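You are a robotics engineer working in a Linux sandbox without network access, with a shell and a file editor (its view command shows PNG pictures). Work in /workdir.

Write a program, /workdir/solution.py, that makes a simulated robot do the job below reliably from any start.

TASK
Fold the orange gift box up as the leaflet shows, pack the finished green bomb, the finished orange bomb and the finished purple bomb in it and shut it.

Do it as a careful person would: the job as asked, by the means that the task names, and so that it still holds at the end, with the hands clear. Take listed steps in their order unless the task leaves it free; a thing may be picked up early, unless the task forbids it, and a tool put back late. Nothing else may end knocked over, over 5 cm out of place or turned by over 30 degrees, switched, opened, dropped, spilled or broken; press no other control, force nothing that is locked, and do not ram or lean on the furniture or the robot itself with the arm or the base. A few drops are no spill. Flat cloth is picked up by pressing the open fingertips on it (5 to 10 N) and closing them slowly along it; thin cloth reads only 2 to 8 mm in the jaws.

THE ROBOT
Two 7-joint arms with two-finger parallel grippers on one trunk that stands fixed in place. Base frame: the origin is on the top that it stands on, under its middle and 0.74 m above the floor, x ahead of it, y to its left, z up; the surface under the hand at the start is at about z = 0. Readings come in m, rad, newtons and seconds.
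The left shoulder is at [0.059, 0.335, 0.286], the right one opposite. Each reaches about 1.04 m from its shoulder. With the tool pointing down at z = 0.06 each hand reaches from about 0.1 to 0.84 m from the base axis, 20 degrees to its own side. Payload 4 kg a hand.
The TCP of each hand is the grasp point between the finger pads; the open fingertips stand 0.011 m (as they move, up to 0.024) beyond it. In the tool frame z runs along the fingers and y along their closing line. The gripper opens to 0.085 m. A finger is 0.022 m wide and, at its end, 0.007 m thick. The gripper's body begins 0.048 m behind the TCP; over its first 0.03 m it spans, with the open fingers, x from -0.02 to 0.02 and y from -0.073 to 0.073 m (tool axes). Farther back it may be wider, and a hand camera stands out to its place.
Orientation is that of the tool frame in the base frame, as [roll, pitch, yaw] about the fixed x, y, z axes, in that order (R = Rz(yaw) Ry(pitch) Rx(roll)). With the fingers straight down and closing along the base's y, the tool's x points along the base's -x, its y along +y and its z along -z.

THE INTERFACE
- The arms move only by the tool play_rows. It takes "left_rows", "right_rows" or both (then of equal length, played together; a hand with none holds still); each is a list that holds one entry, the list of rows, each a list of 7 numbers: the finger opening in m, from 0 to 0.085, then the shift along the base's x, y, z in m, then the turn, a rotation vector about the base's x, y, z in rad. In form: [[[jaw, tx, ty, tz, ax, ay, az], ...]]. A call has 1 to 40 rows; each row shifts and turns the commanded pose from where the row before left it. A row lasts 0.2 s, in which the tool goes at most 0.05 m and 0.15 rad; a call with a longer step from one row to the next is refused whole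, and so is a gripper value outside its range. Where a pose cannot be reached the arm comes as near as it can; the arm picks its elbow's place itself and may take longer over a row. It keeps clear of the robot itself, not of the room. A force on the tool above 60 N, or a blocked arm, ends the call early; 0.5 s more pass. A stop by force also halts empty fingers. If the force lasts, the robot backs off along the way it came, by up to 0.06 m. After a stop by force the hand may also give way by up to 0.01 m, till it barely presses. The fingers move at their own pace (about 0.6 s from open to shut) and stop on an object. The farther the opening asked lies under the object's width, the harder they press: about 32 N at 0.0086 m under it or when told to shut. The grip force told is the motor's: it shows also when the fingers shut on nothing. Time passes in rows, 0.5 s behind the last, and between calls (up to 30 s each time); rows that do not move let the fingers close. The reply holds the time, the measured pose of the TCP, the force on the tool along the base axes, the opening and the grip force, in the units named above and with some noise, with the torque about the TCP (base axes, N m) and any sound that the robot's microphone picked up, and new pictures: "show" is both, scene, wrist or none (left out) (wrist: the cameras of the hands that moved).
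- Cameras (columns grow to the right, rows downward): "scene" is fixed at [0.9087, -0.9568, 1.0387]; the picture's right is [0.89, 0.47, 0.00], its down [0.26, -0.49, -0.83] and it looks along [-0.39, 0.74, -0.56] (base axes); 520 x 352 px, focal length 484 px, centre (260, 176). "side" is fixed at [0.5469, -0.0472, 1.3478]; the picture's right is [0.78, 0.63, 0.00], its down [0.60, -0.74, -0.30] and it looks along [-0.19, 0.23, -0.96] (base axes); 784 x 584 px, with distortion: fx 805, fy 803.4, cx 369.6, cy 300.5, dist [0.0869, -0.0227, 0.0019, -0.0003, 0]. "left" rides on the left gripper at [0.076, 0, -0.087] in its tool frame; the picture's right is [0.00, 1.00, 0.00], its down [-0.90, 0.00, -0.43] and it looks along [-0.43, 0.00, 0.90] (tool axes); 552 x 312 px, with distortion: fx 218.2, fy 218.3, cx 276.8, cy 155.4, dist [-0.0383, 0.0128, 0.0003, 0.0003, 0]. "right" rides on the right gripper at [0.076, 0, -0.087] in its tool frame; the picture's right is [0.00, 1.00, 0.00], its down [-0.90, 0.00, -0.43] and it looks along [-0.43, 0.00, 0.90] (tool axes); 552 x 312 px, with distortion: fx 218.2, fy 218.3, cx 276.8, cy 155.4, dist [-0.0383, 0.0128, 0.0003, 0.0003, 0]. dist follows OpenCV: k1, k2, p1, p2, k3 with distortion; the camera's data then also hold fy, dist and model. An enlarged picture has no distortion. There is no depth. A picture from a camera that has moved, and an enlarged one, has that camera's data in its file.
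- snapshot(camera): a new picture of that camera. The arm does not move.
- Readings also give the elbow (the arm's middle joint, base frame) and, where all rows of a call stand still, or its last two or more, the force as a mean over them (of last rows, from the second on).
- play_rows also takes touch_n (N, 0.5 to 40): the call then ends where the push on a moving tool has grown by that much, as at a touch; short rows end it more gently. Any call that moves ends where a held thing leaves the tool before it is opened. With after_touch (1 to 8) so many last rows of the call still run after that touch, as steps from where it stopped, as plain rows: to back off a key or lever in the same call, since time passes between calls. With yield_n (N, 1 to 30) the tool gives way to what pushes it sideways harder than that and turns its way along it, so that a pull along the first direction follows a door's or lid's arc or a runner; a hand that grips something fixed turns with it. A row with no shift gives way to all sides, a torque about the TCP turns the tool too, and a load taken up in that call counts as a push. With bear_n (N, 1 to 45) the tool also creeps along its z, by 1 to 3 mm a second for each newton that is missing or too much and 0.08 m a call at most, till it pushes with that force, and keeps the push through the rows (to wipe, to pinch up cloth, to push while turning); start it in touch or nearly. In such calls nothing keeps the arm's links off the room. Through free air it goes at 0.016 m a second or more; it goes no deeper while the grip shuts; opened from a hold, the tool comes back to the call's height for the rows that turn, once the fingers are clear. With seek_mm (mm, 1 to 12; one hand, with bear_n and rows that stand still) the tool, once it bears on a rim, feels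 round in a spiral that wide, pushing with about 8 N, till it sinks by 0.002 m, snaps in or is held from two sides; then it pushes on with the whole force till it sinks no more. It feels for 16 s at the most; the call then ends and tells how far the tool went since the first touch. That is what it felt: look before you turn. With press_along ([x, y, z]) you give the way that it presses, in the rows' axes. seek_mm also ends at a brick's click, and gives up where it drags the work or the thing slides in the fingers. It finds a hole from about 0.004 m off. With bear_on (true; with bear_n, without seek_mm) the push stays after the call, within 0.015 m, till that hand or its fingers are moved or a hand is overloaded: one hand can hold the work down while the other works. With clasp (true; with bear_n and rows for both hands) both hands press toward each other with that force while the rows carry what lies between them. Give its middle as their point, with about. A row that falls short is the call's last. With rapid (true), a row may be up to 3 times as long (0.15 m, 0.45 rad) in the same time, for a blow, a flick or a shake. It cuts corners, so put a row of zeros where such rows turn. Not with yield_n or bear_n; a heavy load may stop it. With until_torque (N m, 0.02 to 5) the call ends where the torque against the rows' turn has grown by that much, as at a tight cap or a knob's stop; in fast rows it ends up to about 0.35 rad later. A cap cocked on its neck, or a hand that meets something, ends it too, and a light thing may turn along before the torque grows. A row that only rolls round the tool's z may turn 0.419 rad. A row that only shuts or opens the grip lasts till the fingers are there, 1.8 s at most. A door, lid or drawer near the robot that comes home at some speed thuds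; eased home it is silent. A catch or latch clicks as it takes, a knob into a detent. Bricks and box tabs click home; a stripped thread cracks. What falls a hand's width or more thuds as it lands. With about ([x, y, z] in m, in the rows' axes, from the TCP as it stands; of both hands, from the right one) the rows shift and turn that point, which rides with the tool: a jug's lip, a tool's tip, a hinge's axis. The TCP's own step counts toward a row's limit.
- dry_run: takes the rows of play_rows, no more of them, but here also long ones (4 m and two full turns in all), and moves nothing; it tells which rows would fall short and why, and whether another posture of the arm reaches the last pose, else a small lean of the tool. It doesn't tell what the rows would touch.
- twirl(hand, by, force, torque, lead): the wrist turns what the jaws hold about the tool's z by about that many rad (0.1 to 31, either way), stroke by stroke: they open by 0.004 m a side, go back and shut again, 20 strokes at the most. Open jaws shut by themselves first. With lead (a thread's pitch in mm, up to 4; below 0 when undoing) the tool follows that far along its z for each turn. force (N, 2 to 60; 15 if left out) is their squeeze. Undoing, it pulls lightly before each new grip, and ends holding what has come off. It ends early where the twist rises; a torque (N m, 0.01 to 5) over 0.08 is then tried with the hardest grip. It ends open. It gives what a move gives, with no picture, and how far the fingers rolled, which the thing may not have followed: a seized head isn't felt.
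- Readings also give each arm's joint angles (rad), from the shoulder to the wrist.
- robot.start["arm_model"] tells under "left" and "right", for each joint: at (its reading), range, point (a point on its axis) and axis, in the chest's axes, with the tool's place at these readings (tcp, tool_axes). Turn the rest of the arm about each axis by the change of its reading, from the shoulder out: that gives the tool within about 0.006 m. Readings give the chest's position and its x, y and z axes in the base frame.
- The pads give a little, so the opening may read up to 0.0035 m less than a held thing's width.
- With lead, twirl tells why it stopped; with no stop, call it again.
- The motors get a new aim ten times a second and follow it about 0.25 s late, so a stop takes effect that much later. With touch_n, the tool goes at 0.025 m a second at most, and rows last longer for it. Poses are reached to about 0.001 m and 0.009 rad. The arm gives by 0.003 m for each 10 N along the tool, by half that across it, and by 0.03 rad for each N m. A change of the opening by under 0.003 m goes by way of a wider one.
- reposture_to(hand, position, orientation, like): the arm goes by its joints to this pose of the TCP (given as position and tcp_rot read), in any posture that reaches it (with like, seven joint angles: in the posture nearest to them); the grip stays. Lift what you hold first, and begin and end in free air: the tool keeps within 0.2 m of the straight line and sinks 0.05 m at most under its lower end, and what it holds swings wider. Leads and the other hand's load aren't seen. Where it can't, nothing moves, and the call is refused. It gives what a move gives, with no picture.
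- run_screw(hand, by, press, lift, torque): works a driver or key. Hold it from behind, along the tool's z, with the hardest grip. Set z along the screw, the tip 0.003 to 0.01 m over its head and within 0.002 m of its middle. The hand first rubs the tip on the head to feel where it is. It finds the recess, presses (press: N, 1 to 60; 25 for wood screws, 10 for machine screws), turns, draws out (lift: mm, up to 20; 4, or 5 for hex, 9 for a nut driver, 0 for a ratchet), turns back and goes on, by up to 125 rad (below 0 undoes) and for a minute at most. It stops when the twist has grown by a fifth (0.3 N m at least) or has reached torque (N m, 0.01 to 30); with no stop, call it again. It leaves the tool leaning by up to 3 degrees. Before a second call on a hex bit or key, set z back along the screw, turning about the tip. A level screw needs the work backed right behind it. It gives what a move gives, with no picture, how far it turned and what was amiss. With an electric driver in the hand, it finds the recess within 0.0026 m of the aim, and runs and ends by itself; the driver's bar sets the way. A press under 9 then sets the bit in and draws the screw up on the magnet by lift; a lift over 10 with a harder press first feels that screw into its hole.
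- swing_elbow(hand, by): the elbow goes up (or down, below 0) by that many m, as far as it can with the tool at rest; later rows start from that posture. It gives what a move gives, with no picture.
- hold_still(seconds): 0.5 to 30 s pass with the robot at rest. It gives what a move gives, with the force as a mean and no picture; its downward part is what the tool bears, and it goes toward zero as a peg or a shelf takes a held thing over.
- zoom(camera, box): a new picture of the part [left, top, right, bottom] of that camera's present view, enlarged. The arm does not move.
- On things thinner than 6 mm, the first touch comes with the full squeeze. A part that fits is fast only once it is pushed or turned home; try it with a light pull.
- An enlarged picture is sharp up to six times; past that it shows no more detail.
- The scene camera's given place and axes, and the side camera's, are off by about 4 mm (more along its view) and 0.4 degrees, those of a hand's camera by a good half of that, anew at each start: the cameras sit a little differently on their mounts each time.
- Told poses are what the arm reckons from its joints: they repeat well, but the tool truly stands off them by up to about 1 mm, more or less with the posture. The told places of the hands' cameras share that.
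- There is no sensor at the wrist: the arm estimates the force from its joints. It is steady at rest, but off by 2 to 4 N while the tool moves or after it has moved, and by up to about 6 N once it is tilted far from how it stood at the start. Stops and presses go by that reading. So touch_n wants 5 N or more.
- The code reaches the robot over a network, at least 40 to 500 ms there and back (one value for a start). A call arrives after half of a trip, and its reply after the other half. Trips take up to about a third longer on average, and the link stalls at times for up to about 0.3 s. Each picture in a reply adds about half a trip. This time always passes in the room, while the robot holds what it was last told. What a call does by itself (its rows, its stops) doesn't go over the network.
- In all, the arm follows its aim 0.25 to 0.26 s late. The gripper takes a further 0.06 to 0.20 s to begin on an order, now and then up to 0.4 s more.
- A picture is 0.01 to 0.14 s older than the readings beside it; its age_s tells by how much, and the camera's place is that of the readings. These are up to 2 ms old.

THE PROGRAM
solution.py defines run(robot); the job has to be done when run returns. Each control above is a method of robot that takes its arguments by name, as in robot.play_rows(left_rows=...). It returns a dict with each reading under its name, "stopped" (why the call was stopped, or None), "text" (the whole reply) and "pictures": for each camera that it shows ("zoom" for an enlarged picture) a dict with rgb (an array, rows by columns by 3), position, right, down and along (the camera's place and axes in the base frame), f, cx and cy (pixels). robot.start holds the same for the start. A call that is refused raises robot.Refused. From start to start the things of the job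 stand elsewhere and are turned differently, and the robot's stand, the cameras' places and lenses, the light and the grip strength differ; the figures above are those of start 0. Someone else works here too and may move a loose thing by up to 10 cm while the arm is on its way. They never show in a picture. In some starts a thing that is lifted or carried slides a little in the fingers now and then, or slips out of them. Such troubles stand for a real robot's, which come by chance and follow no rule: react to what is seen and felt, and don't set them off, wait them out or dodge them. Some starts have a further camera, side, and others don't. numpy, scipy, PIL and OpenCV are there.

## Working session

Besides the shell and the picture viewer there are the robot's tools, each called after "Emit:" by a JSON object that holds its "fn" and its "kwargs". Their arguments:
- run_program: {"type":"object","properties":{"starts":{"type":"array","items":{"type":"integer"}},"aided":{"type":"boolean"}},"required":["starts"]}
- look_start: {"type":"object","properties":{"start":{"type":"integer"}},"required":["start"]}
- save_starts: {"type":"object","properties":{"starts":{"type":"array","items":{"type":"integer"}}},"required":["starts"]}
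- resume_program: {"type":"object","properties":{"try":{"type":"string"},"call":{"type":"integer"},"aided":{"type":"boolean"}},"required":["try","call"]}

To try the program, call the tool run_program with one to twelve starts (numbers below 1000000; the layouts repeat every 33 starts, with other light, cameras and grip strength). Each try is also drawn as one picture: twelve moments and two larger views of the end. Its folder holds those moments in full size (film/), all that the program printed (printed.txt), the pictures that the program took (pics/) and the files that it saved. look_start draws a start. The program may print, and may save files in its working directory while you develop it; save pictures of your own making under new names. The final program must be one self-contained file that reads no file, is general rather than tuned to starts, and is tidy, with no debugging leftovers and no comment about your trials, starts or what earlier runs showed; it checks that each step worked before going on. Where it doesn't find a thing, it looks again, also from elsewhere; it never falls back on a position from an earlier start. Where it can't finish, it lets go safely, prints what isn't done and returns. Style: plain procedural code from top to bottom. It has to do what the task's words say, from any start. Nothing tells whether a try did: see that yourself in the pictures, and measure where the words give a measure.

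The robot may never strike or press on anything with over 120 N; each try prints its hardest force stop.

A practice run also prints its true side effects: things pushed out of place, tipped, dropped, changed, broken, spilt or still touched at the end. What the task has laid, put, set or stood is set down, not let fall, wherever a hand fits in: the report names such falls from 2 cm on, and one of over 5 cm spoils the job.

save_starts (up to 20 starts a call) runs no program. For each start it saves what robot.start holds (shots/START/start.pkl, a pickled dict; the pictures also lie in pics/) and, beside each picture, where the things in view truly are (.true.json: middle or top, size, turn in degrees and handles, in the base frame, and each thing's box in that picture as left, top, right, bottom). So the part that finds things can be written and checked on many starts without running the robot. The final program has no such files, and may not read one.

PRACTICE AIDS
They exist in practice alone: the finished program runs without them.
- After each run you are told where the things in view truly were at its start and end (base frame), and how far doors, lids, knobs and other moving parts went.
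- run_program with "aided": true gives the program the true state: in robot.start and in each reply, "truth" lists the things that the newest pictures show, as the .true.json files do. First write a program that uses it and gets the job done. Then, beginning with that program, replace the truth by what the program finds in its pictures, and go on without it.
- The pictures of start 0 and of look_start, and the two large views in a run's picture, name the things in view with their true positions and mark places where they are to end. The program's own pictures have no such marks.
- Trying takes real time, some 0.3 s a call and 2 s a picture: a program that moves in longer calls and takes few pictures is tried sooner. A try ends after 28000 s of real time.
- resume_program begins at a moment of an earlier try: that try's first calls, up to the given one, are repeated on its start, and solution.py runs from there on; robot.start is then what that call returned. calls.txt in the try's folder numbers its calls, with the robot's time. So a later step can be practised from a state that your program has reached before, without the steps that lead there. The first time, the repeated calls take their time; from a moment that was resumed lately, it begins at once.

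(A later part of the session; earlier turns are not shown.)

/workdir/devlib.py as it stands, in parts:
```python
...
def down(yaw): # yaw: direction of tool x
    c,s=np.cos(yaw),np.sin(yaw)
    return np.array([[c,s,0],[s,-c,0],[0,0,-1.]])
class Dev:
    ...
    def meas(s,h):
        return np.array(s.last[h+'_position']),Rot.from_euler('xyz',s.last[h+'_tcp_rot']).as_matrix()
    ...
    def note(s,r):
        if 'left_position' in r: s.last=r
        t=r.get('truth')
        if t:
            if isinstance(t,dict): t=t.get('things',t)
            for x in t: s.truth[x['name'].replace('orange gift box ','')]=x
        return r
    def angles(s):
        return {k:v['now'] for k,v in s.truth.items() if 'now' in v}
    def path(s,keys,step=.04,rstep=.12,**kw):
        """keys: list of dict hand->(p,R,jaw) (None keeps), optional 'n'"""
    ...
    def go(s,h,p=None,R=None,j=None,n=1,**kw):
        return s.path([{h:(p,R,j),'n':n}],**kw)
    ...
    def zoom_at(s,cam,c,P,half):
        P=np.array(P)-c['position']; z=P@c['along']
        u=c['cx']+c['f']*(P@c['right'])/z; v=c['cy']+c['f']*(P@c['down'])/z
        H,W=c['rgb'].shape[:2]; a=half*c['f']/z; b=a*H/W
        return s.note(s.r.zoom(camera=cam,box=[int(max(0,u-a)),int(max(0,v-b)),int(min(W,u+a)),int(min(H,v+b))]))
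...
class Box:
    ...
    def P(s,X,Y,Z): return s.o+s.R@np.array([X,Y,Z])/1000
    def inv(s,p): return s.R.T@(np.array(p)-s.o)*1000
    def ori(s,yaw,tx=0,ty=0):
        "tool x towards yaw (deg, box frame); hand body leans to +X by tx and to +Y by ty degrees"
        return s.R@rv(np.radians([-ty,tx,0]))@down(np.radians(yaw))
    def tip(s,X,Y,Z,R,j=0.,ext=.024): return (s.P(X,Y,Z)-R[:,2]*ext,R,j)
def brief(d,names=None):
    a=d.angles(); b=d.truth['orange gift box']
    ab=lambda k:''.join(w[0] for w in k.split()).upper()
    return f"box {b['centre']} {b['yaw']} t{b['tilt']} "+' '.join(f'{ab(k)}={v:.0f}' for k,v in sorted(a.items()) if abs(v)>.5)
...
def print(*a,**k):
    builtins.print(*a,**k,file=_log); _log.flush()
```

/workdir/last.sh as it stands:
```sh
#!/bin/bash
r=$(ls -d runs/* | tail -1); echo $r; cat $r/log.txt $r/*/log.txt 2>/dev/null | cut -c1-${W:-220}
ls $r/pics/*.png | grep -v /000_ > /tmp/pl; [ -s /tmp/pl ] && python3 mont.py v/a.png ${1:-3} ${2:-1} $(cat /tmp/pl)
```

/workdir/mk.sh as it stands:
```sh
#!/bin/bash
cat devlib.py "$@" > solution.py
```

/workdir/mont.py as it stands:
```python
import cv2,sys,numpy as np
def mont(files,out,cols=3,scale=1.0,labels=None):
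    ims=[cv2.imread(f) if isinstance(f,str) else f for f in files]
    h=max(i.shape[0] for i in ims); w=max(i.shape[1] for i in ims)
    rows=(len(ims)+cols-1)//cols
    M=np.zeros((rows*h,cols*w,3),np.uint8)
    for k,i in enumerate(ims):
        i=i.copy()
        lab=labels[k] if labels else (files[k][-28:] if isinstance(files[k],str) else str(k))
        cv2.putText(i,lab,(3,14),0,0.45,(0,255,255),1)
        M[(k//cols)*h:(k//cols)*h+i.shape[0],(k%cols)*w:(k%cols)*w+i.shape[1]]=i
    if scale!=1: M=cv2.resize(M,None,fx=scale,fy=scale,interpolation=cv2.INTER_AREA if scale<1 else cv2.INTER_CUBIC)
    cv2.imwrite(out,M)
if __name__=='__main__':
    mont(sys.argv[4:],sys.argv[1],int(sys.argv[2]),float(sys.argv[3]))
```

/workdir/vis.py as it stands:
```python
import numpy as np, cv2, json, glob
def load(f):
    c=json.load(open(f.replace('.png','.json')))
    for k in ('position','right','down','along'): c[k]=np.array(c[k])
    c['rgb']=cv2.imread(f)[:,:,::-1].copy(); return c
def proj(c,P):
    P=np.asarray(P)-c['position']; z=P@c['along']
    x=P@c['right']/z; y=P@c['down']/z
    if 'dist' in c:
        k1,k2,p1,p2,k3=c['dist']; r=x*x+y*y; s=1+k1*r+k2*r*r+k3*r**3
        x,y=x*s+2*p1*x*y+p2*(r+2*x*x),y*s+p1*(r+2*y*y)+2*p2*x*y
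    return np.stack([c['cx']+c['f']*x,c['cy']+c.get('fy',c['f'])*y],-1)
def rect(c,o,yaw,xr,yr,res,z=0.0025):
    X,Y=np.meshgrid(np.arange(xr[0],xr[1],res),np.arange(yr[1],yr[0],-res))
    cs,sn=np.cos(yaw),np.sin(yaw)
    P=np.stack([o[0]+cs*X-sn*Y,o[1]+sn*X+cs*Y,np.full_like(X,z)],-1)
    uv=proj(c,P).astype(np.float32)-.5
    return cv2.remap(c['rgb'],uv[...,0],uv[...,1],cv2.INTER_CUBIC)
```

```bash
cd /workdir; ./last.sh 2 1.2
```

```text
runs/009_start7
STOP stopped in row 8 (left hand): the force on the tool changed by as much
touchL [-20.2   0.2   6.8] cmd [-20.2   0.2   6.8] [-0.4, 0.9, 5.1] LF [-0.4, 0.9, 5.1] box [0.344, -0.185, 0.001] 91.0 t0 
press [-21.1  -0.2   5.6] cmd [-20.2   0.2   6.8] [-3.4, 4.7, 24.5] LF [-3.4, 4.7, 24.5] box [0.344, -0.186, 0.001] 91.0 t0 
STOP stopped in row 10 (right hand): the force on the tool changed by as mu
touchR [ -29.4 -134.3   -0.4] cmd [ -29.4 -134.3   -0.4] [-0.1, -0.6, 2.7] LF [-3.9, 4.5, 25.0] box [0.344, -0.186, 0.001] 91.0 t0 
push [ -29.7 -130.4    0.3] cmd [ -30.  -128.    -0.1] [5.0, -0.8, 0.3] LF [-3.8, 4.1, 25.0] box [0.344, -0.186, 0.001] 91.0 t0 
arc5 [ -29.8 -130.2    5.8] cmd [ -30.  -127.1    5.3] [5.9, -0.6, -2.6] LF [-3.6, 3.4, 24.8] box [0.344, -0.186, 0.001] 91.0 t0 FW=5
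arc10 [ -29.7 -129.5   10.7] cmd [ -30.  -126.2   10.7] [6.8, -0.5, -3.2] LF [-3.5, 3.0, 24.7] box [0.344, -0.186, 0.001] 91.0 t0 FW=9
arc15 [ -30.2 -127.2   16.7] cmd [ -30.  -124.8   15.9] [-0.9, -1.9, -0.1] LF [-3.1, 2.7, 23.3] box [0.344, -0.186, 0.001] 91.0 t0 
arc20 [ -30.2 -123.5   21.3] cmd [ -30. -123.   21.] [-0.3, -1.3, 0.2] LF [-3.5, 3.5, 25.1] box [0.344, -0.186, 0.001] 91.0 t0 
arc25 [ -30.  -121.1   25.8] cmd [ -30.  -120.7   25.9] [-0.4, -1.4, -1.1] LF [-3.3, 3.6, 24.8] box [0.344, -0.186, 0.001] 91.0 t0 
arc30 [ -29.7 -117.8   30.1] cmd [ -30.  -117.9   30.6] [-0.5, -0.6, -2.3] LF [-3.3, 3.7, 24.7] box [0.344, -0.186, 0.001] 91.0 t0 
arc35 [ -29.3 -115.    35.2] cmd [ -30.  -114.8   35. ] [0.3, 0.2, -2.1] LF [-3.4, 3.5, 25.0] box [0.344, -0.186, 0.001] 91.0 t0 
arc40 [ -30.  -111.2   39.3] cmd [ -30.  -111.3   39.2] [-0.7, -0.4, -0.5] LF [-3.4, 2.9, 25.2] box [0.344, -0.186, 0.001] 91.0 t0 
arc45 [ -29.3 -107.6   43.1] cmd [ -30.  -107.4   43. ] [1.4, -1.9, -0.1] LF [-3.8, 3.1, 24.6] box [0.344, -0.186, 0.001] 91.0 t0 
arc50 [ -29.2 -103.6   46.3] cmd [ -30.  -103.1   46.5] [1.0, -0.7, -0.8] LF [-3.5, 3.2, 24.8] box [0.344, -0.186, 0.001] 91.0 t0 
pic [ -29.2 -103.6   46.3] cmd [ -30.  -103.1   46.5] [1.0, -0.7, -0.8] LF [-3.5, 3.2, 24.8] box [0.344, -0.186, 0.001] 91.0 t0 
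L [-21.4  -0.4   5.6] cmd [-20.2   0.2   6.8] [-3.5, 3.2, 24.8] LF [-3.5, 3.2, 24.8] box [0.344, -0.186, 0.001] 91.0 t0 
in [ -29.4 -100.6   40.4] cmd [ -30. -100.   40.] [-1.8, 0.4, 2.3] LF [-2.8, 2.8, 24.3] box [0.344, -0.186, 0.001] 91.0 t0 
in [-29.6 -89.9  40. ] cmd [-30. -90.  40.] [1.1, -1.0, -0.1] LF [-3.1, 2.7, 24.3] box [0.344, -0.186, 0.001] 91.0 t0 
side [-78.9 -89.8  40. ] cmd [-80. -90.  40.] [-0.4, 0.9, 0.4] LF [-4.1, 4.1, 24.5] box [0.344, -0.186, 0.001] 91.0 t0 
in [-79.3 -85.7  40.3] cmd [-80. -85.  40.] [-1.0, 0.8, -0.5] LF [-3.8, 4.3, 24.1] box [0.344, -0.187, 0.001] 91.0 t0 
 out [ -79.2 -135.6   40.4] cmd [ -80. -135.   40.] [-1.3, -1.0, 0.1] LF [-4.4, 4.7, 23.7] box [0.344, -0.187, 0.001] 91.0 t0 
in [-79.5 -75.3  40.2] cmd [-80. -75.  40.] [1.0, -0.1, -0.2] LF [-4.3, 5.0, 23.6] box [0.344, -0.187, 0.001] 91.0 t0 
 out [ -79.  -135.1   40.3] cmd [ -80. -135.   40.] [-0.4, 0.1, -0.3] LF [-4.0, 4.2, 24.7] box [0.344, -0.187, 0.001] 91.0 t0 
in [-79.3 -62.6  40.2] cmd [-80. -62.  40.] [0.1, 0.7, 0.7] LF [-3.2, 3.6, 24.1] box [0.345, -0.187, 0.001] 91.0 t0 
 out [ -79.8 -135.5   39.8] cmd [ -80. -135.   40.] [-1.2, -0.4, 0.1] LF [-2.9, 3.1, 24.2] box [0.345, -0.187, 0.001] 91.0 t0 
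in [-79.9 -50.5  40.2] cmd [-80. -50.  40.] [-0.4, 1.1, 0.3] LF [-3.1, 3.5, 23.9] box [0.345, -0.187, 0.001] 91.0 t0 
 out [ -79.8 -136.    39.7] cmd [ -80. -135.   40.] [-1.2, -0.1, 1.3] LF [-3.7, 4.3, 23.7] box [0.345, -0.187, 0.001] 91.0 t0 
in [-80.3 -40.4  39.9] cmd [-80. -40.  40.] [0.1, 0.2, 1.7] LF [-5.3, 4.1, 24.5] box [0.345, -0.187, 0.001] 91.0 t0 
 out [ -79.4 -135.4   39.9] cmd [ -80. -135.   40.] [-2.3, -0.9, -0.4] LF [-4.9, 4.4, 25.0] box [0.345, -0.187, 0.001] 91.0 t0 
in [-78.7 -31.4  40. ] cmd [-80. -30.  40.] [-0.8, -0.3, -0.2] LF [-4.9, 4.7, 24.9] box [0.345, -0.187, 0.001] 91.0 t0 
 out [ -78.9 -136.2   40.1] cmd [ -80. -135.   40.] [-2.7, 0.0, 0.6] LF [-4.1, 5.0, 24.6] box [0.345, -0.187, 0.001] 91.0 t0 
wait [ -78.8 -136.1   40.1] cmd [ -80. -135.   40.] [-1.1, 0.1, 0.4] LF [-1.9, 3.9, 24.2] box [0.345, -0.187, 0.001] 91.0 t0 
```

```bash
cd /workdir; cat >> devlib.py <<'E'
def ext(g): return .024-(np.sqrt(.057**2-.005**2)-np.sqrt(.057**2-(g/2-.005)**2))
def at(P,R,j,y=0.,back=0.,x=0.):
    "pose with the tool point (x,y,ext-back) at P"
    return (P-R@np.array([x,y,ext(j)-back]),R,j)
E
cat > e2.py <<'E'
def run(robot):
    d=Dev(robot); b=Box(.344,-.1855,np.radians(91)); g=.05
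    def tp(h): 
        p,R=d.meas(h); return b.inv(p+R@[0,sg*g/2 if h=='right' else 0,ext(g)]).round(1)
    def rep(t,h='right'): print(t,tp(h),d.last[h+'_contact_force'],d.last[h+'_finger_gap'],brief(d))
    cs=robot.start['pictures']['scene']
    RL=b.ori(0,20,20)
    X=-40
    O=lambda f:b.ori(180,0,-f)
    sg=np.sign(O(0)[:,1]@(-b.R[:,1]))
    C=lambda X,Y,Z,f,j=g:{'right':at(b.P(X,Y,Z),O(f),j,sg*g/2)}
    d.path([{'right':(None,b.ori(0),None)},{'right':(None,b.ori(-90),None)},{'left':b.tip(X+40,35,150,RL),**C(X,-130,150,4)},{'left':b.tip(X+30,10,15,RL),**C(X,-125,15,4)}])
    d.path([{'left':b.tip(X+30,10,-10,RL),'step':.002}],touch_n=6); rep('touchL','left')
    d.note(robot.play_rows(left_rows=[[[0]*7]*6],bear_n=25,bear_on=True,press_along=[0,0,-1])); rep('press','left')
    d.path([{**C(X,-125,-10,4),'step':.002}],touch_n=6); rep('touchR')
    z0=tp('right')[2]
    d.path([C(X,-125,z0+3,4),{**C(X,-122,z0+.2,4),'n':2},{**C(X,-116,z0+.2,4),'n':3}]); rep('push')
    for a in (2,4,6,9,12,16,20,25,30,40,50):
        r=65; f=min(35,4+a*2.5); d.path([{**C(X,-51-r*np.cos(np.radians(a)),z0+.2+r*np.sin(np.radians(a)),f),'n':2}]); rep(f'arc{a}')
        if a in (12,50): d.zoom_at('scene',cs,b.P(-30,-80,40),.15)
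    # slide in along the card
    r=45; a=50; d.path([{**C(X,-51-r*np.cos(np.radians(a)),r*np.sin(np.radians(a)),35),'n':4}]); rep('deeper')
    d.zoom_at('scene',cs,b.P(-30,-80,40),.15)
    for top in (50,70,90,105,120):
        ks=[{**C(X,-51-r*np.cos(np.radians(a)),r*np.sin(np.radians(a)),max(0,85-a),.085*0+g)} for a in np.arange(50,top+1,5)]
        d.path(ks); rep(f'fold{top}')
        d.path(ks[::-1]+[{**C(X,-51-r*np.cos(np.radians(a)),r*np.sin(np.radians(a)),35)} for a in (45,40,35,30,25,20)]); rep(' back')
        d.path([{**C(X,-51-r*np.cos(np.radians(a)),r*np.sin(np.radians(a)),35)} for a in (25,30,35,40,45,50)])
    d.zoom_at('scene',cs,b.P(-30,-80,30),.15)
E
./mk.sh e2.py
```

```text
(no output)
```

Emit:
{"fn": "run_program", "kwargs": {"starts": [7], "aided": true}}

```text
start 7: the program ran to its end; ended at 68 s after 37 calls; force stops 0; side effects: giftbox is still touched; picture: runs/010_start7/film.png
truly, at the start (base frame, m): orange gift box middle [0.344, -0.185, 0.001], turned 91.0 degrees; finished green bomb middle [0.198, 0.213, 0.038], turned -178.0 degrees; orange gift box inside top [0.34, -0.185, 0.003], turned 91.0 degrees; finished orange bomb middle [0.185, 0.124, 0.038], turned 160.0 degrees; finished purple bomb middle [0.173, 0.035, 0.038], turned 177.0 degrees; orange gift box front wall middle [0.429, -0.184, 0.001], turned to 0.0 degrees (shut 90.0, open 0.0); orange gift box left front ear middle [0.429, -0.311, 0.001], turned to -0.0 degrees (shut 90.0, open 0.0); orange gift box left outer wall middle [0.346, -0.327, 0.001], turned to -0.0 degrees (shut 90.0, open 0.0); orange gift box back wall middle [0.258, -0.187, 0.001], turned to -0.0 degrees (shut 90.0, open 0.0); orange gift box right front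 ear middle [0.426, -0.057, 0.001], turned to -0.0 degrees (shut 90.0, open 0.0); orange gift box left wall top middle [0.346, -0.364, 0.001], turned to -0.0 degrees (shut 90.0, open 0.0); orange gift box left back ear middle [0.262, -0.313, 0.001], turned to 0.0 degrees (shut 90.0, open 0.0); orange gift box right outer wall middle [0.342, -0.044, 0.001], turned to -0.0 degrees (shut 90.0, open 0.0); orange gift box right inner wall middle [0.341, 0.029, 0.001], turned to -0.0 degrees (shut 90.0, open 0.0); orange gift box left inner wall middle [0.347, -0.4, 0.001], turned to -0.0 degrees (shut 90.0, open 0.0); orange gift box right wall top middle [0.341, -0.007, 0.001], turned to -0.0 degrees (shut 90.0, open 0.0)
truly, at the end (base frame, m): orange gift box middle [0.345, -0.187, 0.001], turned 91.0 degrees; finished green bomb middle [0.198, 0.213, 0.038], turned -178.0 degrees; orange gift box inside top [0.341, -0.187, 0.003], turned 91.0 degrees; finished orange bomb middle [0.185, 0.124, 0.038], turned 160.0 degrees; finished purple bomb middle [0.173, 0.035, 0.038], turned 177.0 degrees; orange gift box back wall middle [0.259, -0.188, 0.001], turned to 0.0 degrees (shut 90.0, open 0.0); orange gift box front wall middle [0.43, -0.186, 0.001], turned to 0.0 degrees (shut 90.0, open 0.0); orange gift box left front ear middle [0.43, -0.313, 0.001], turned to 0.0 degrees (shut 90.0, open 0.0); orange gift box left outer wall middle [0.347, -0.329, 0.001], turned to 0.0 degrees (shut 90.0, open 0.0); orange gift box left back ear middle [0.262, -0.315, 0.001], turned to 0.0 degrees (shut 90.0, open 0.0); orange gift box right back ear middle [0.259, -0.062, 0.001], turned to 0.0 degrees (shut 90.0, open 0.0); orange gift box right outer wall middle [0.343,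 -0.046, 0.001], turned to 0.0 degrees (shut 90.0, open 0.0); orange gift box lid middle [0.175, -0.189, 0.001], turned to -0.0 degrees (shut 90.0, open 0.0); orange gift box right front ear middle [0.427, -0.059, 0.001], turned to 0.0 degrees (shut 90.0, open 0.0); orange gift box left wall top middle [0.347, -0.366, 0.001], turned to -0.0 degrees (shut 90.0, open 0.0); orange gift box right wall top middle [0.342, -0.009, 0.001], turned to -0.0 degrees (shut 90.0, open 0.0)
truly, parts that move: orange gift box front wall turns from 90 (shut) to 0 (open) degrees: 0 at the start, 0 to 7.1 on the way, 0 at the end; orange gift box left front ear turns from 90 (shut) to 0 (open) degrees: -0 at the start, -0 to -0 on the way, 0 at the end; orange gift box left outer wall turns from 90 (shut) to 0 (open) degrees: -0 at the start, -0 to -0 on the way, 0 at the end; orange gift box back wall turns from 90 (shut) to 0 (open) degrees: -0 at the start, -0 to -0 on the way, 0 at the end; orange gift box right front ear turns from 90 (shut) to 0 (open) degrees: -0 at the start, -0 to -0 on the way, 0 at the end; orange gift box left wall top turns from 90 (shut) to 0 (open) degrees: -0 at the start, -0 to -0 on the way, -0 at the end; orange gift box left back ear turns from 90 (shut) to 0 (open) degrees: 0 at the start, 0 to 0 on the way, 0 at the end; orange gift box right outer wall turns from 90 (shut) to 0 (open) degrees: -0 at the start, -0 to -0 on the way, 0 at the end
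```

```bash
cd /workdir; ./last.sh 2 1.1
```

```text
runs/010_start7
STOP stopped in row 7 (left hand): the force on the tool changed by as much
touchL [-9.5 12.2 10.4] [0.3, -0.5, 6.1] 0.0 box [0.344, -0.185, 0.001] 91.0 t0 
press [-10.   11.9   9.2] [-3.1, 3.0, 23.7] 0.0 box [0.344, -0.186, 0.001] 91.0 t0 
STOP stopped in row 10 (right hand): the force on the tool changed by as mu
touchR [ -40.6 -124.8    0.4] [-0.3, -1.3, 1.5] 0.0504 box [0.344, -0.186, 0.001] 91.0 t0 
push [ -39.6 -117.9    0.7] [3.7, -1.0, -1.6] 0.0508 box [0.344, -0.186, 0.001] 91.0 t0 
arc2 [ -39.8 -117.7    3.7] [4.2, 0.7, -1.9] 0.0511 box [0.344, -0.186, 0.001] 91.0 t0 FW=3
arc4 [ -39.8 -117.8    5.8] [2.5, 0.2, -0.9] 0.0511 box [0.344, -0.186, 0.001] 91.0 t0 FW=4
arc6 [ -39.9 -117.4    8.2] [3.8, -1.2, -1.2] 0.0511 box [0.344, -0.186, 0.001] 91.0 t0 FW=6
arc9 [ -40.1 -116.9   10.9] [3.3, 0.7, -1.9] 0.0511 box [0.344, -0.186, 0.001] 91.0 t0 FW=7
arc12 [ -39.9 -114.7   13.8] [0.3, 1.0, 0.2] 0.0504 box [0.344, -0.186, 0.001] 91.0 t0 
arc16 [ -39.5 -113.4   18.4] [-0.8, 0.2, 0.4] 0.0504 box [0.344, -0.186, 0.001] 91.0 t0 
arc20 [ -39.9 -112.    22.3] [0.0, -0.4, -0.3] 0.0504 box [0.344, -0.186, 0.001] 91.0 t0 
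arc25 [ -40.  -110.4   28. ] [-0.1, -1.1, -1.1] 0.0504 box [0.344, -0.186, 0.001] 91.0 t0 
arc30 [ -39.7 -107.7   33.3] [-0.8, -0.4, -1.0] 0.0504 box [0.344, -0.186, 0.001] 91.0 t0 
arc40 [ -40.  -100.9   42.1] [0.6, -0.1, -1.0] 0.0504 box [0.344, -0.186, 0.001] 91.0 t0 
arc50 [-40.1 -93.3  50.5] [0.1, -0.7, -0.5] 0.0504 box [0.344, -0.186, 0.001] 91.0 t0 
deeper [-40.2 -80.2  34.4] [0.9, -1.1, 1.1] 0.0504 box [0.344, -0.186, 0.001] 91.0 t0 
fold50 [-40.1 -80.   34.3] [0.9, -1.3, 0.7] 0.0504 box [0.344, -0.186, 0.001] 91.0 t0 
 back [-39.8 -93.4  15.3] [-0.6, -0.3, 1.7] 0.0504 box [0.344, -0.186, 0.001] 91.0 t0 
fold70 [-40.2 -65.5  42.7] [-0.2, 0.0, 0.6] 0.0504 box [0.344, -0.186, 0.001] 91.0 t0 
 back [-39.7 -93.7  14.7] [-1.8, -1.4, 1.6] 0.0504 box [0.344, -0.187, 0.001] 91.0 t0 
fold90 [-40.1 -50.8  44.8] [0.9, -1.4, 0.5] 0.0504 box [0.344, -0.187, 0.001] 91.0 t0 
 back [-40.2 -93.7  14.7] [-1.8, 0.4, 0.9] 0.0504 box [0.344, -0.187, 0.001] 91.0 t0 
fold105 [-40.6 -39.6  43. ] [1.1, -0.9, 0.6] 0.0504 box [0.344, -0.187, 0.001] 91.0 t0 
 back [-40.1 -93.3  15.1] [-0.6, -0.9, 1.1] 0.0504 box [0.344, -0.187, 0.001] 91.0 t0 
fold120 [-40.6 -28.7  38.7] [0.9, -1.6, 1.2] 0.0504 box [0.345, -0.187, 0.001] 91.0 t0 
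 back [-40.1 -93.5  15.3] [-1.3, 0.2, 1.6] 0.0504 box [0.345, -0.187, 0.001] 91.0 t0 
```

View /workdir/v/a.png

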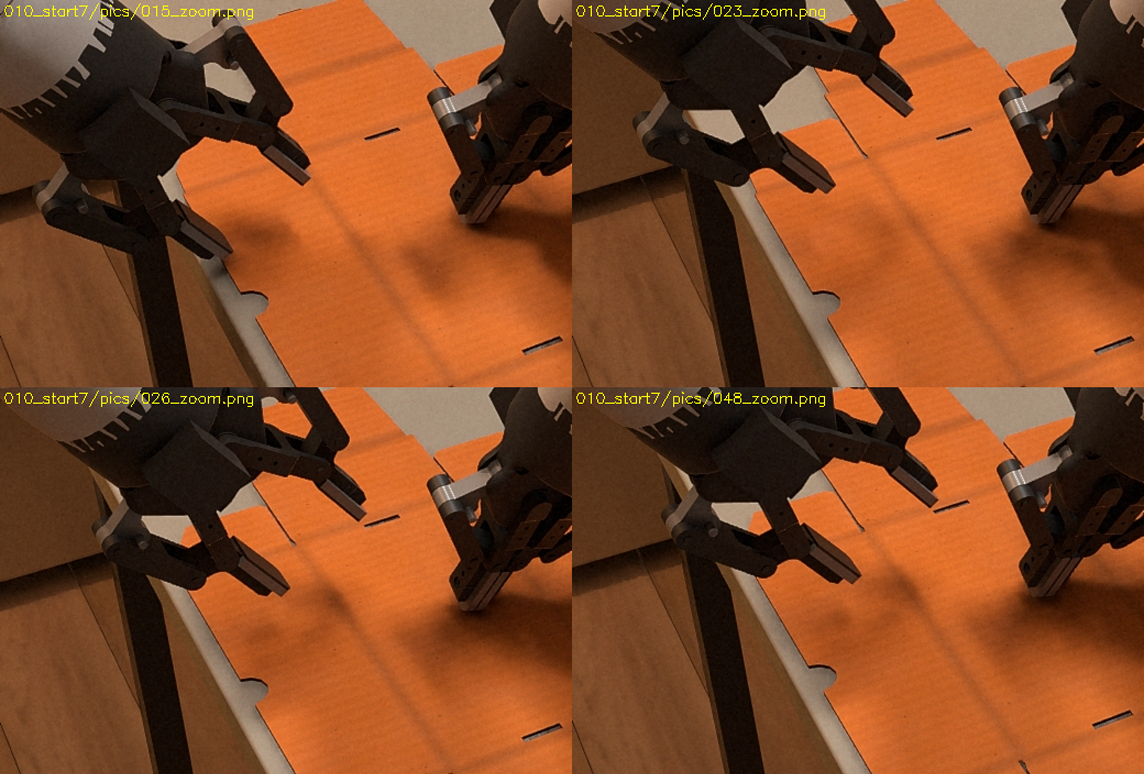

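```bash
cd /workdir; cat > e2.py <<'E'
def run(robot):
    d=Dev(robot); b=Box(.344,-.1855,np.radians(91)); g=.05
    def tp(h): 
        p,R=d.meas(h); return b.inv(p+R@[0,sg*g/2 if h=='right' else 0,ext(g)]).round(1)
    def rep(t,h='right'): print(t,tp(h),d.last[h+'_contact_force'],d.last[h+'_finger_gap'],brief(d))
    cs=robot.start['pictures']['scene']
    RL=b.ori(0,20,20)
    X=-40
    O=lambda f:b.ori(180,0,-f)
    sg=np.sign(O(0)[:,1]@(-b.R[:,1]))
    C=lambda X,Y,Z,f,j=g:{'right':at(b.P(X,Y,Z),O(f),j,sg*g/2)}
    d.path([{'right':(None,b.ori(0),None)},{'right':(None,b.ori(-90),None)},{'left':b.tip(X+40,35,150,RL),**C(X,-130,150,4)},{'left':b.tip(X+20,10,15,RL),**C(X,-125,15,4)}])
    d.path([{'left':b.tip(X+20,10,-10,RL),'step':.002}],touch_n=6)
    d.note(robot.play_rows(left_rows=[[[0]*7]*6],bear_n=35,bear_on=True,press_along=[0,0,-1])); rep('press','left')
    d.path([{**C(X,-125,-10,4),'step':.002}],touch_n=6); rep('touchR')
    z0=tp('right')[2]
    def trial(pre,dz,k,top):
        print('TRIAL',pre,dz,k,top)
        d.path([C(X,-128,z0+5,3),{**C(X,-124,z0+dz,3),'n':2},{**C(X,-119+pre,z0+dz,3),'n':4}]); rep(' push')
        r=68-pre
        P=lambda a,r=r:C(X,-51-r*np.cos(np.radians(a)),z0+r*np.sin(np.radians(a)),min(35,3+a*k))
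        for seg in ((2,4,6,8,10),(12,14,16,18,20),(23,26,29,32,35)):
            d.path([P(a) for a in seg]); rep(f' arc{seg[-1]}')
            if d.angles()['front wall']<3: break
        else: return True
        d.path([C(X,-130,30,3)])
    for pre,dz,k in ((3,-1,2.5),(3,-1,0),(6,-1,2.5),(6,-1,1),(6,-1,0),(9,-1,2.5),(9,-1,1),(9,-1,0)):
        if trial(pre,dz,k,35): break
    else: return
    d.zoom_at('scene',cs,b.P(-30,-80,40),.15)
    r=50
    P=lambda a,r=r:C(X,-51-r*np.cos(np.radians(a)),r*np.sin(np.radians(a)),min(35,max(0,85-a)))
    d.path([{**P(45,62),'n':3},{**P(45),'n':4}]); rep('deeper')
    d.zoom_at('scene',cs,b.P(-30,-80,40),.15)
    for top in (45,65,90,105,120):
        ks=[P(a) for a in np.arange(45,top+1,5)]
        d.path(ks); d.go('right',n=3); rep(f'fold{top}')
        d.path(ks[::-1]+[P(a) for a in (40,35,30,25,20)]); rep(' back')
        d.path([P(a) for a in (25,30,35,40,45)])
    d.zoom_at('scene',cs,b.P(-30,-80,30),.15)
E
./mk.sh e2.py
```

```text
(no output)
```

Emit:
{"fn": "run_program", "kwargs": {"starts": [7], "aided": true}}

```text
start 7: the program ran to its end; ended at 81 s after 41 calls; force stops 0; side effects: giftbox is still touched; picture: runs/011_start7/film.png
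truly, at the start (base frame, m): orange gift box middle [0.344, -0.185, 0.001], turned 91.0 degrees; finished green bomb middle [0.198, 0.213, 0.038], turned -178.0 degrees; orange gift box inside top [0.34, -0.185, 0.003], turned 91.0 degrees; finished orange bomb middle [0.185, 0.124, 0.038], turned 160.0 degrees; finished purple bomb middle [0.173, 0.035, 0.038], turned 177.0 degrees; orange gift box front wall middle [0.429, -0.184, 0.001], turned to 0.0 degrees (shut 90.0, open 0.0); orange gift box left front ear middle [0.429, -0.311, 0.001], turned to -0.0 degrees (shut 90.0, open 0.0); orange gift box left outer wall middle [0.346, -0.327, 0.001], turned to -0.0 degrees (shut 90.0, open 0.0); orange gift box back wall middle [0.258, -0.187, 0.001], turned to -0.0 degrees (shut 90.0, open 0.0); orange gift box right front ear middle [0.426, -0.057, 0.001], turned to -0.0 degrees (shut 90.0, open 0.0); orange gift box left wall top middle [0.346, -0.364, 0.001], turned to -0.0 degrees (shut 90.0, open 0.0); orange gift box left back ear middle [0.262, -0.313, 0.001], turned to 0.0 degrees (shut 90.0, open 0.0); orange gift box right outer wall middle [0.342, -0.044, 0.001], turned to -0.0 degrees (shut 90.0, open 0.0); orange gift box right inner wall middle [0.341, 0.029, 0.001], turned to -0.0 degrees (shut 90.0, open 0.0); orange gift box left inner wall middle [0.347, -0.4, 0.001], turned to -0.0 degrees (shut 90.0, open 0.0); orange gift box right wall top middle [0.341, -0.007, 0.001], turned to -0.0 degrees (shut 90.0, open 0.0)
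truly, at the end (base frame, m): orange gift box middle [0.341, -0.19, 0.001], turned 90.0 degrees; finished green bomb middle [0.198, 0.213, 0.038], turned -178.0 degrees; orange gift box inside top [0.337, -0.19, 0.003], turned 90.0 degrees; finished orange bomb middle [0.185, 0.124, 0.038], turned 160.0 degrees; finished purple bomb middle [0.173, 0.035, 0.038], turned 177.0 degrees; orange gift box front wall middle [0.411, -0.189, 0.03], turned to 57.8 degrees (shut 90.0, open 0.0); orange gift box back wall middle [0.256, -0.191, 0.001], turned to 0.0 degrees (shut 90.0, open 0.0); orange gift box left front ear middle [0.411, -0.316, 0.029], turned to 0.0 degrees (shut 90.0, open 0.0); orange gift box left outer wall middle [0.343, -0.331, 0.001], turned to 0.0 degrees (shut 90.0, open 0.0); orange gift box left back ear middle [0.259, -0.317, 0.001], turned to 0.0 degrees (shut 90.0, open 0.0); orange gift box lid middle [0.172, -0.191, 0.001], turned to -0.0 degrees (shut 90.0, open 0.0); orange gift box right back ear middle [0.257, -0.064, 0.001], turned to 0.0 degrees (shut 90.0, open 0.0); orange gift box right outer wall middle [0.34, -0.048, 0.001], turned to 0.0 degrees (shut 90.0, open 0.0); orange gift box right front ear middle [0.409, -0.063, 0.029], turned to 0.0 degrees (shut 90.0, open 0.0); orange gift box left wall top middle [0.343, -0.368, 0.001], turned to -0.0 degrees (shut 90.0, open 0.0); orange gift box left lid wing middle [0.173, -0.314, 0.001], turned to 0.0 degrees (shut 90.0, open 0.0)
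truly, parts that move: orange gift box front wall turns from 90 (shut) to 0 (open) degrees: 0 at the start, 0 to 104.4 on the way, 57.8 at the end; orange gift box left front ear turns from 90 (shut) to 0 (open) degrees: -0 at the start, -0 to -0 on the way, 0 at the end; orange gift box left outer wall turns from 90 (shut) to 0 (open) degrees: -0 at the start, -0 to 0.1 on the way, 0 at the end; orange gift box back wall turns from 90 (shut) to 0 (open) degrees: -0 at the start, -0 to -0 on the way, 0 at the end; orange gift box right front ear turns from 90 (shut) to 0 (open) degrees: -0 at the start, -0 to -0 on the way, 0 at the end; orange gift box left wall top turns from 90 (shut) to 0 (open) degrees: -0 at the start, -0 to -0 on the way, -0 at the end; orange gift box left back ear turns from 90 (shut) to 0 (open) degrees: 0 at the start, 0 to 0 on the way, 0 at the end; orange gift box right outer wall turns from 90 (shut) to 0 (open) degrees: -0 at the start, -0 to -0 on the way, 0 at the end
```

```bash
cd /workdir; ./last.sh 3 0.9
```

```text
runs/011_start7
STOP stopped in row 7 (left hand): the force on the tool changed by as much
press [-20.7  12.    9.1] [-6.0, 8.4, 36.1] 0.0 box [0.344, -0.186, 0.001] 91.0 t0 
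STOP stopped in row 11 (right hand): the force on the tool changed by as mu
touchR [ -40.2 -125.     0.1] [-0.8, -0.9, 2.0] 0.0504 box [0.344, -0.186, 0.001] 91.0 t0 
TRIAL 3 -1 2.5 35
 push [ -39.8 -118.4    0.2] [6.5, -0.6, -0.9] 0.0514 box [0.344, -0.186, 0.001] 91.0 t0 
 arc10 [ -39.6 -116.7   12. ] [2.7, 0.7, -0.8] 0.0514 box [0.344, -0.187, 0.001] 91.0 t0 FW=9
 arc20 [ -39.8 -111.5   22.1] [0.9, -1.8, 1.3] 0.0504 box [0.344, -0.187, 0.001] 91.0 t0 
TRIAL 3 -1 0 35
 push [ -39.5 -118.6   -0.1] [6.1, -1.2, 0.0] 0.0514 box [0.344, -0.187, 0.001] 91.0 t0 
 arc10 [ -40.  -117.5   11.8] [4.0, -1.1, -3.3] 0.0514 box [0.344, -0.187, 0.001] 91.0 t0 FW=10
 arc20 [ -39.5 -111.6   22.6] [0.5, -1.2, 0.1] 0.0504 box [0.345, -0.187, 0.001] 91.0 t0 
TRIAL 6 -1 2.5 35
 push [ -39.7 -118.2    1.3] [9.6, -1.7, -1.0] 0.0522 box [0.345, -0.187, 0.001] 91.0 t0 FW=1
 arc10 [ -39.7 -116.4   13.1] [6.7, 0.5, -1.7] 0.0522 box [0.345, -0.187, 0.001] 91.0 t0 FW=10
 arc20 [ -39.9 -114.3   22.1] [6.9, 0.2, -2.5] 0.0525 box [0.345, -0.187, 0.001] 91.0 t0 FW=18
 arc35 [ -40.  -107.2   37.4] [9.7, -0.4, 1.5] 0.0522 box [0.345, -0.187, 0.001] 91.0 t0 FW=32
deeper [ -40.  -101.1   44.2] [20.2, -1.1, 12.1] 0.0539 box [0.344, -0.187, 0.001] 91.0 t0 FW=39
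fold45 [ -40.1 -101.    44.2] [20.1, -1.3, 12.1] 0.0539 box [0.344, -0.187, 0.001] 91.0 t0 FW=39
 back [ -40.6 -111.6   22.9] [17.6, -0.3, 7.4] 0.0542 box [0.344, -0.188, 0.001] 91.0 t0 FW=18
fold65 [-40.6 -86.   56.4] [16.1, -4.5, 15.7] 0.0542 box [0.343, -0.188, 0.001] 91.0 t0 FW=55
 back [ -41.1 -111.1   22.7] [15.9, -1.8, 8.1] 0.0539 box [0.343, -0.188, 0.001] 91.0 t0 FW=18
fold90 [-40.5 -63.3  65.2] [11.8, -8.4, 26.4] 0.0553 box [0.343, -0.188, 0.001] 91.0 t0 FW=75
 back [ -40.8 -110.9   23.1] [17.1, -1.7, 8.5] 0.0539 box [0.343, -0.188, 0.001] 91.0 t0 FW=18
fold105 [-38.2 -42.9  53.8] [7.5, -1.5, 11.4] 0.0522 box [0.343, -0.188, 0.001] 91.0 t0 FW=104
 back [-39.1 -97.4  17.1] [-0.4, -0.2, 0.8] 0.0504 box [0.343, -0.188, 0.001] 91.0 t0 FW=55
fold120 [-38.8 -37.3  47.9] [21.8, -4.5, 4.9] 0.0486 box [0.341, -0.19, 0.001] 90.0 t0 FW=104
 back [-38.8 -97.5  16.9] [0.4, -0.2, 1.7] 0.0504 box [0.341, -0.19, 0.001] 90.0 t0 FW=58
```

```bash
cd /workdir; cat > t.py <<'E'
from vis import *
from mont import mont
ims=[]
for s in range(33):
    c=load(f'shots/{s}/pics/000_side.png')
    im=rect(c,(0,0),-np.pi/2,(-.75,.75),(-.25,.75),.004,0)[:,:,::-1].copy()
    px=lambda x,y:(int((.75-y)/.004),int((.75-x)/.004))
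    for p in ((0,0),(.06,.33),(.06,-.33)): cv2.circle(im,px(*p),12,(255,0,0),1)
    for x in (.3,.5): cv2.line(im,px(x,.75),px(x,-.75),(0,255,0),1)
    cv2.line(im,px(0,0),px(.75,0),(0,255,0),1)
    ims.append(im)
mont(ims,'v/a.png',5,1)
E
python3 t.py
```

```text
(no output)
```

View /workdir/v/a.png

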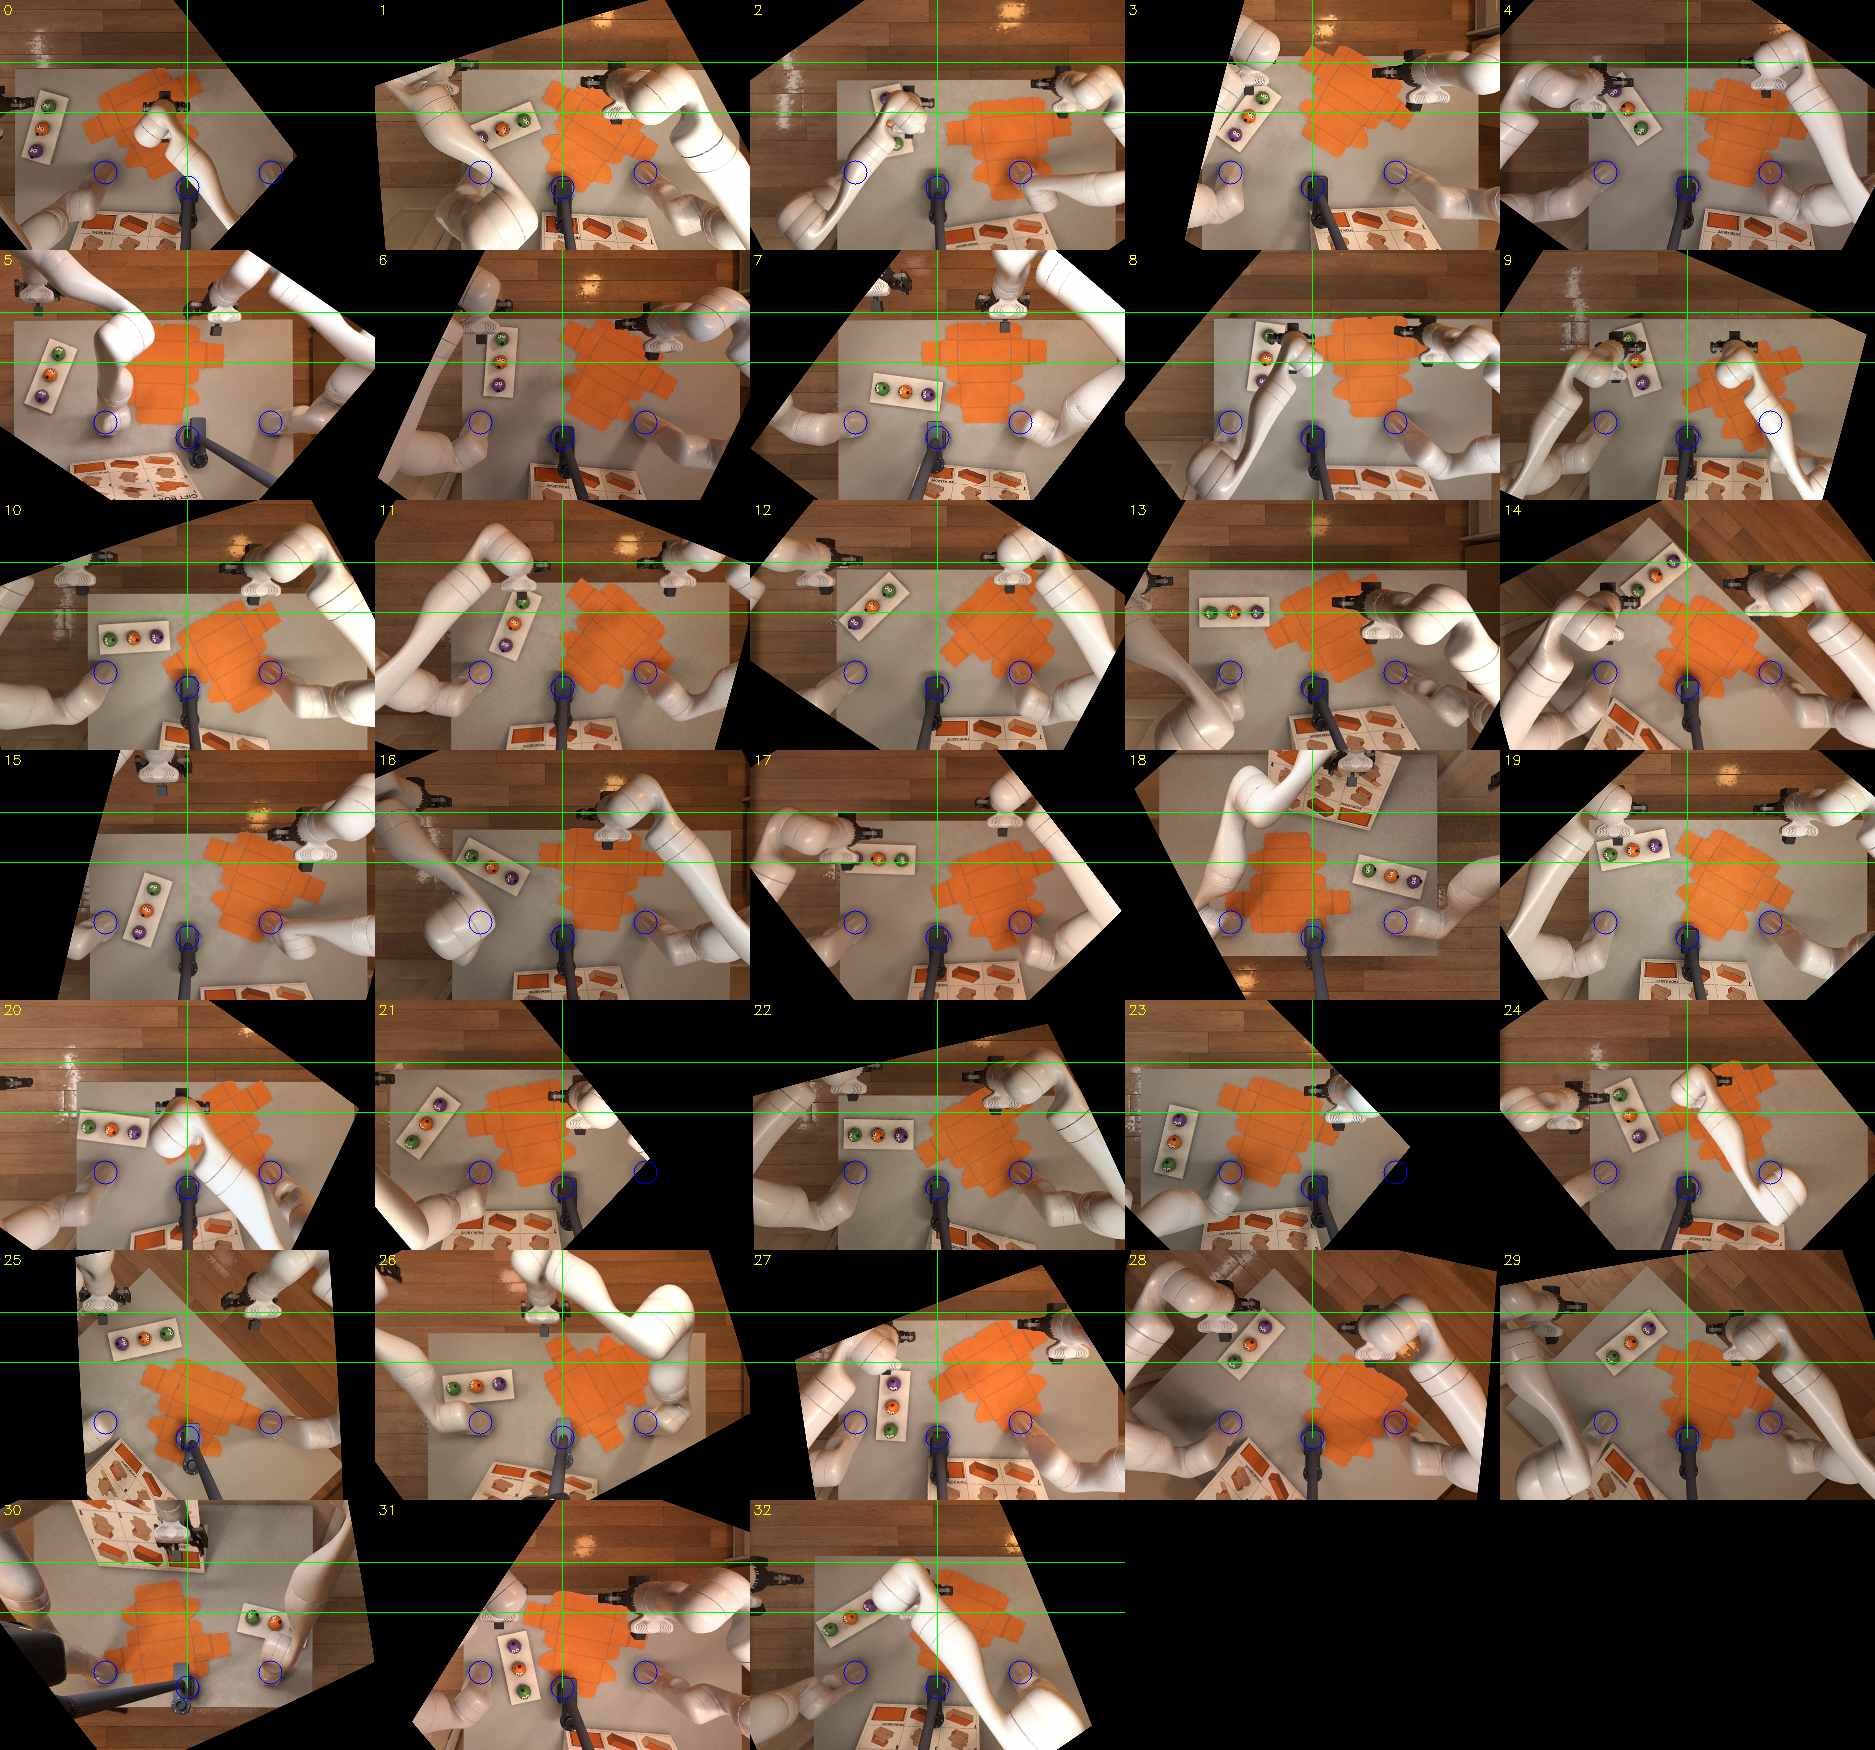

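```bash
cd /workdir
cat > e3.py <<'E'
def run(robot):
    d=Dev(robot); b=Box(.344,-.1855,np.radians(91))
    def tp(h): 
        p,R=d.meas(h); return b.inv(p+R@[-.011 if h=='right' else 0,0,.024]).round(1)
    def rep(t,h='right'): print(t,tp(h),d.last[h+'_contact_force'],brief(d))
    cs=robot.start['pictures']['scene']
    # hand portraits
    P=np.array([.40,-.2,.1]); v=P-cs['position']; a=np.arctan2(v[1],v[0]); print('view',a,cs['position'])
    for k,(yaw,j) in enumerate(((a+np.pi,0.),(a+np.pi,.085),(a+np.pi/2,0.))):
        d.path([{'right':(P,down(yaw),j),'left':([.35,.3,.3],None,None)},{'right':(None,None,None),'n':4}])
        d.zoom_at('scene',cs,P+[0,0,.11],.23); print('POSE',k,d.last['right_position'],d.last['right_tcp_rot'])
    d.zoom_at('scene',cs,P+[0,0,.02],.09)
    RL=b.ori(0,25,15); X=-45
    O=lambda f:b.ori(-90,0,-f)
    C=lambda X,Y,Z,f=0:{'right':at(b.P(X,Y,Z),O(f),0,x=-.011)}
    d.path([{'left':b.tip(X+60,35,150,RL),**C(X,-130,100)},{'left':b.tip(X+20,20,15,RL),**C(X,-125,15)}])
    d.path([{'left':b.tip(X+20,20,-10,RL),'step':.002}],touch_n=6)
    d.note(robot.play_rows(left_rows=[[[0]*7]*6],bear_n=35,bear_on=True,press_along=[0,0,-1])); rep('press','left')
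    d.path([{**C(X,-125,-10,-2),'step':.002}],touch_n=6); rep('touchR')
    z0=tp('right')[2]
    A=lambda a,r,f=0,dz=0:C(X,-51-r*np.cos(np.radians(a)),z0+dz+r*np.sin(np.radians(a)),f)
    d.path([{**C(X,-124,z0-3,-2),'n':2},{**C(X,-113,z0-3,-2),'n':4}]); rep(' push')
    d.path([A(a,62) for a in range(2,31,2)]); rep('lift30')
    d.zoom_at('scene',cs,b.P(X,-105,35),.05)
    d.path([A(a,62) for a in range(32,46,2)]); rep('lift45')
    d.path([A(a,62) for a in range(44,19,-3)]+[A(18,70),A(15,80)]); rep(' rel')
    for top in (60,75,90,100,110,120,130,140,150):
        a0=d.angles()['front wall']
        if a0<8: 
            d.path([C(X,-130,5,-2),{**C(X,-124,z0-3,-2),'n':2},{**C(X,-113,z0-3,-2),'n':4}]+[A(a,62) for a in range(2,top+1,2)]); rep(f'lift{top}')
            d.path([A(a,62) for a in range(top,top-30,-3)]+[A(top-32,70),A(top-35,80)]); rep(' rel'); continue
        def Q(a):
            c,s=np.cos(np.radians(a)),np.sin(np.radians(a))
            if a<=90: return C(X,-51-68*c-1.2*s,max(3,68*s-14))
            return C(X,-51-54*c-1.2*s,1.2+54*s-1.2*c)
        ks=[Q(a) for a in np.arange(a0,top+.1,(top-a0)/12)]
        d.path([C(X,-130,max(3,68*np.sin(np.radians(a0))-14))]+ks); rep(f'fold{top}')
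        d.path(ks[::-1]+[C(X,-125,30)]); rep(' back')
    d.note(robot.hold_still(seconds=15)); rep('wait15')
    d.note(robot.hold_still(seconds=30)); rep('wait45')
E
./mk.sh e3.py
```

```text
(no output)
```

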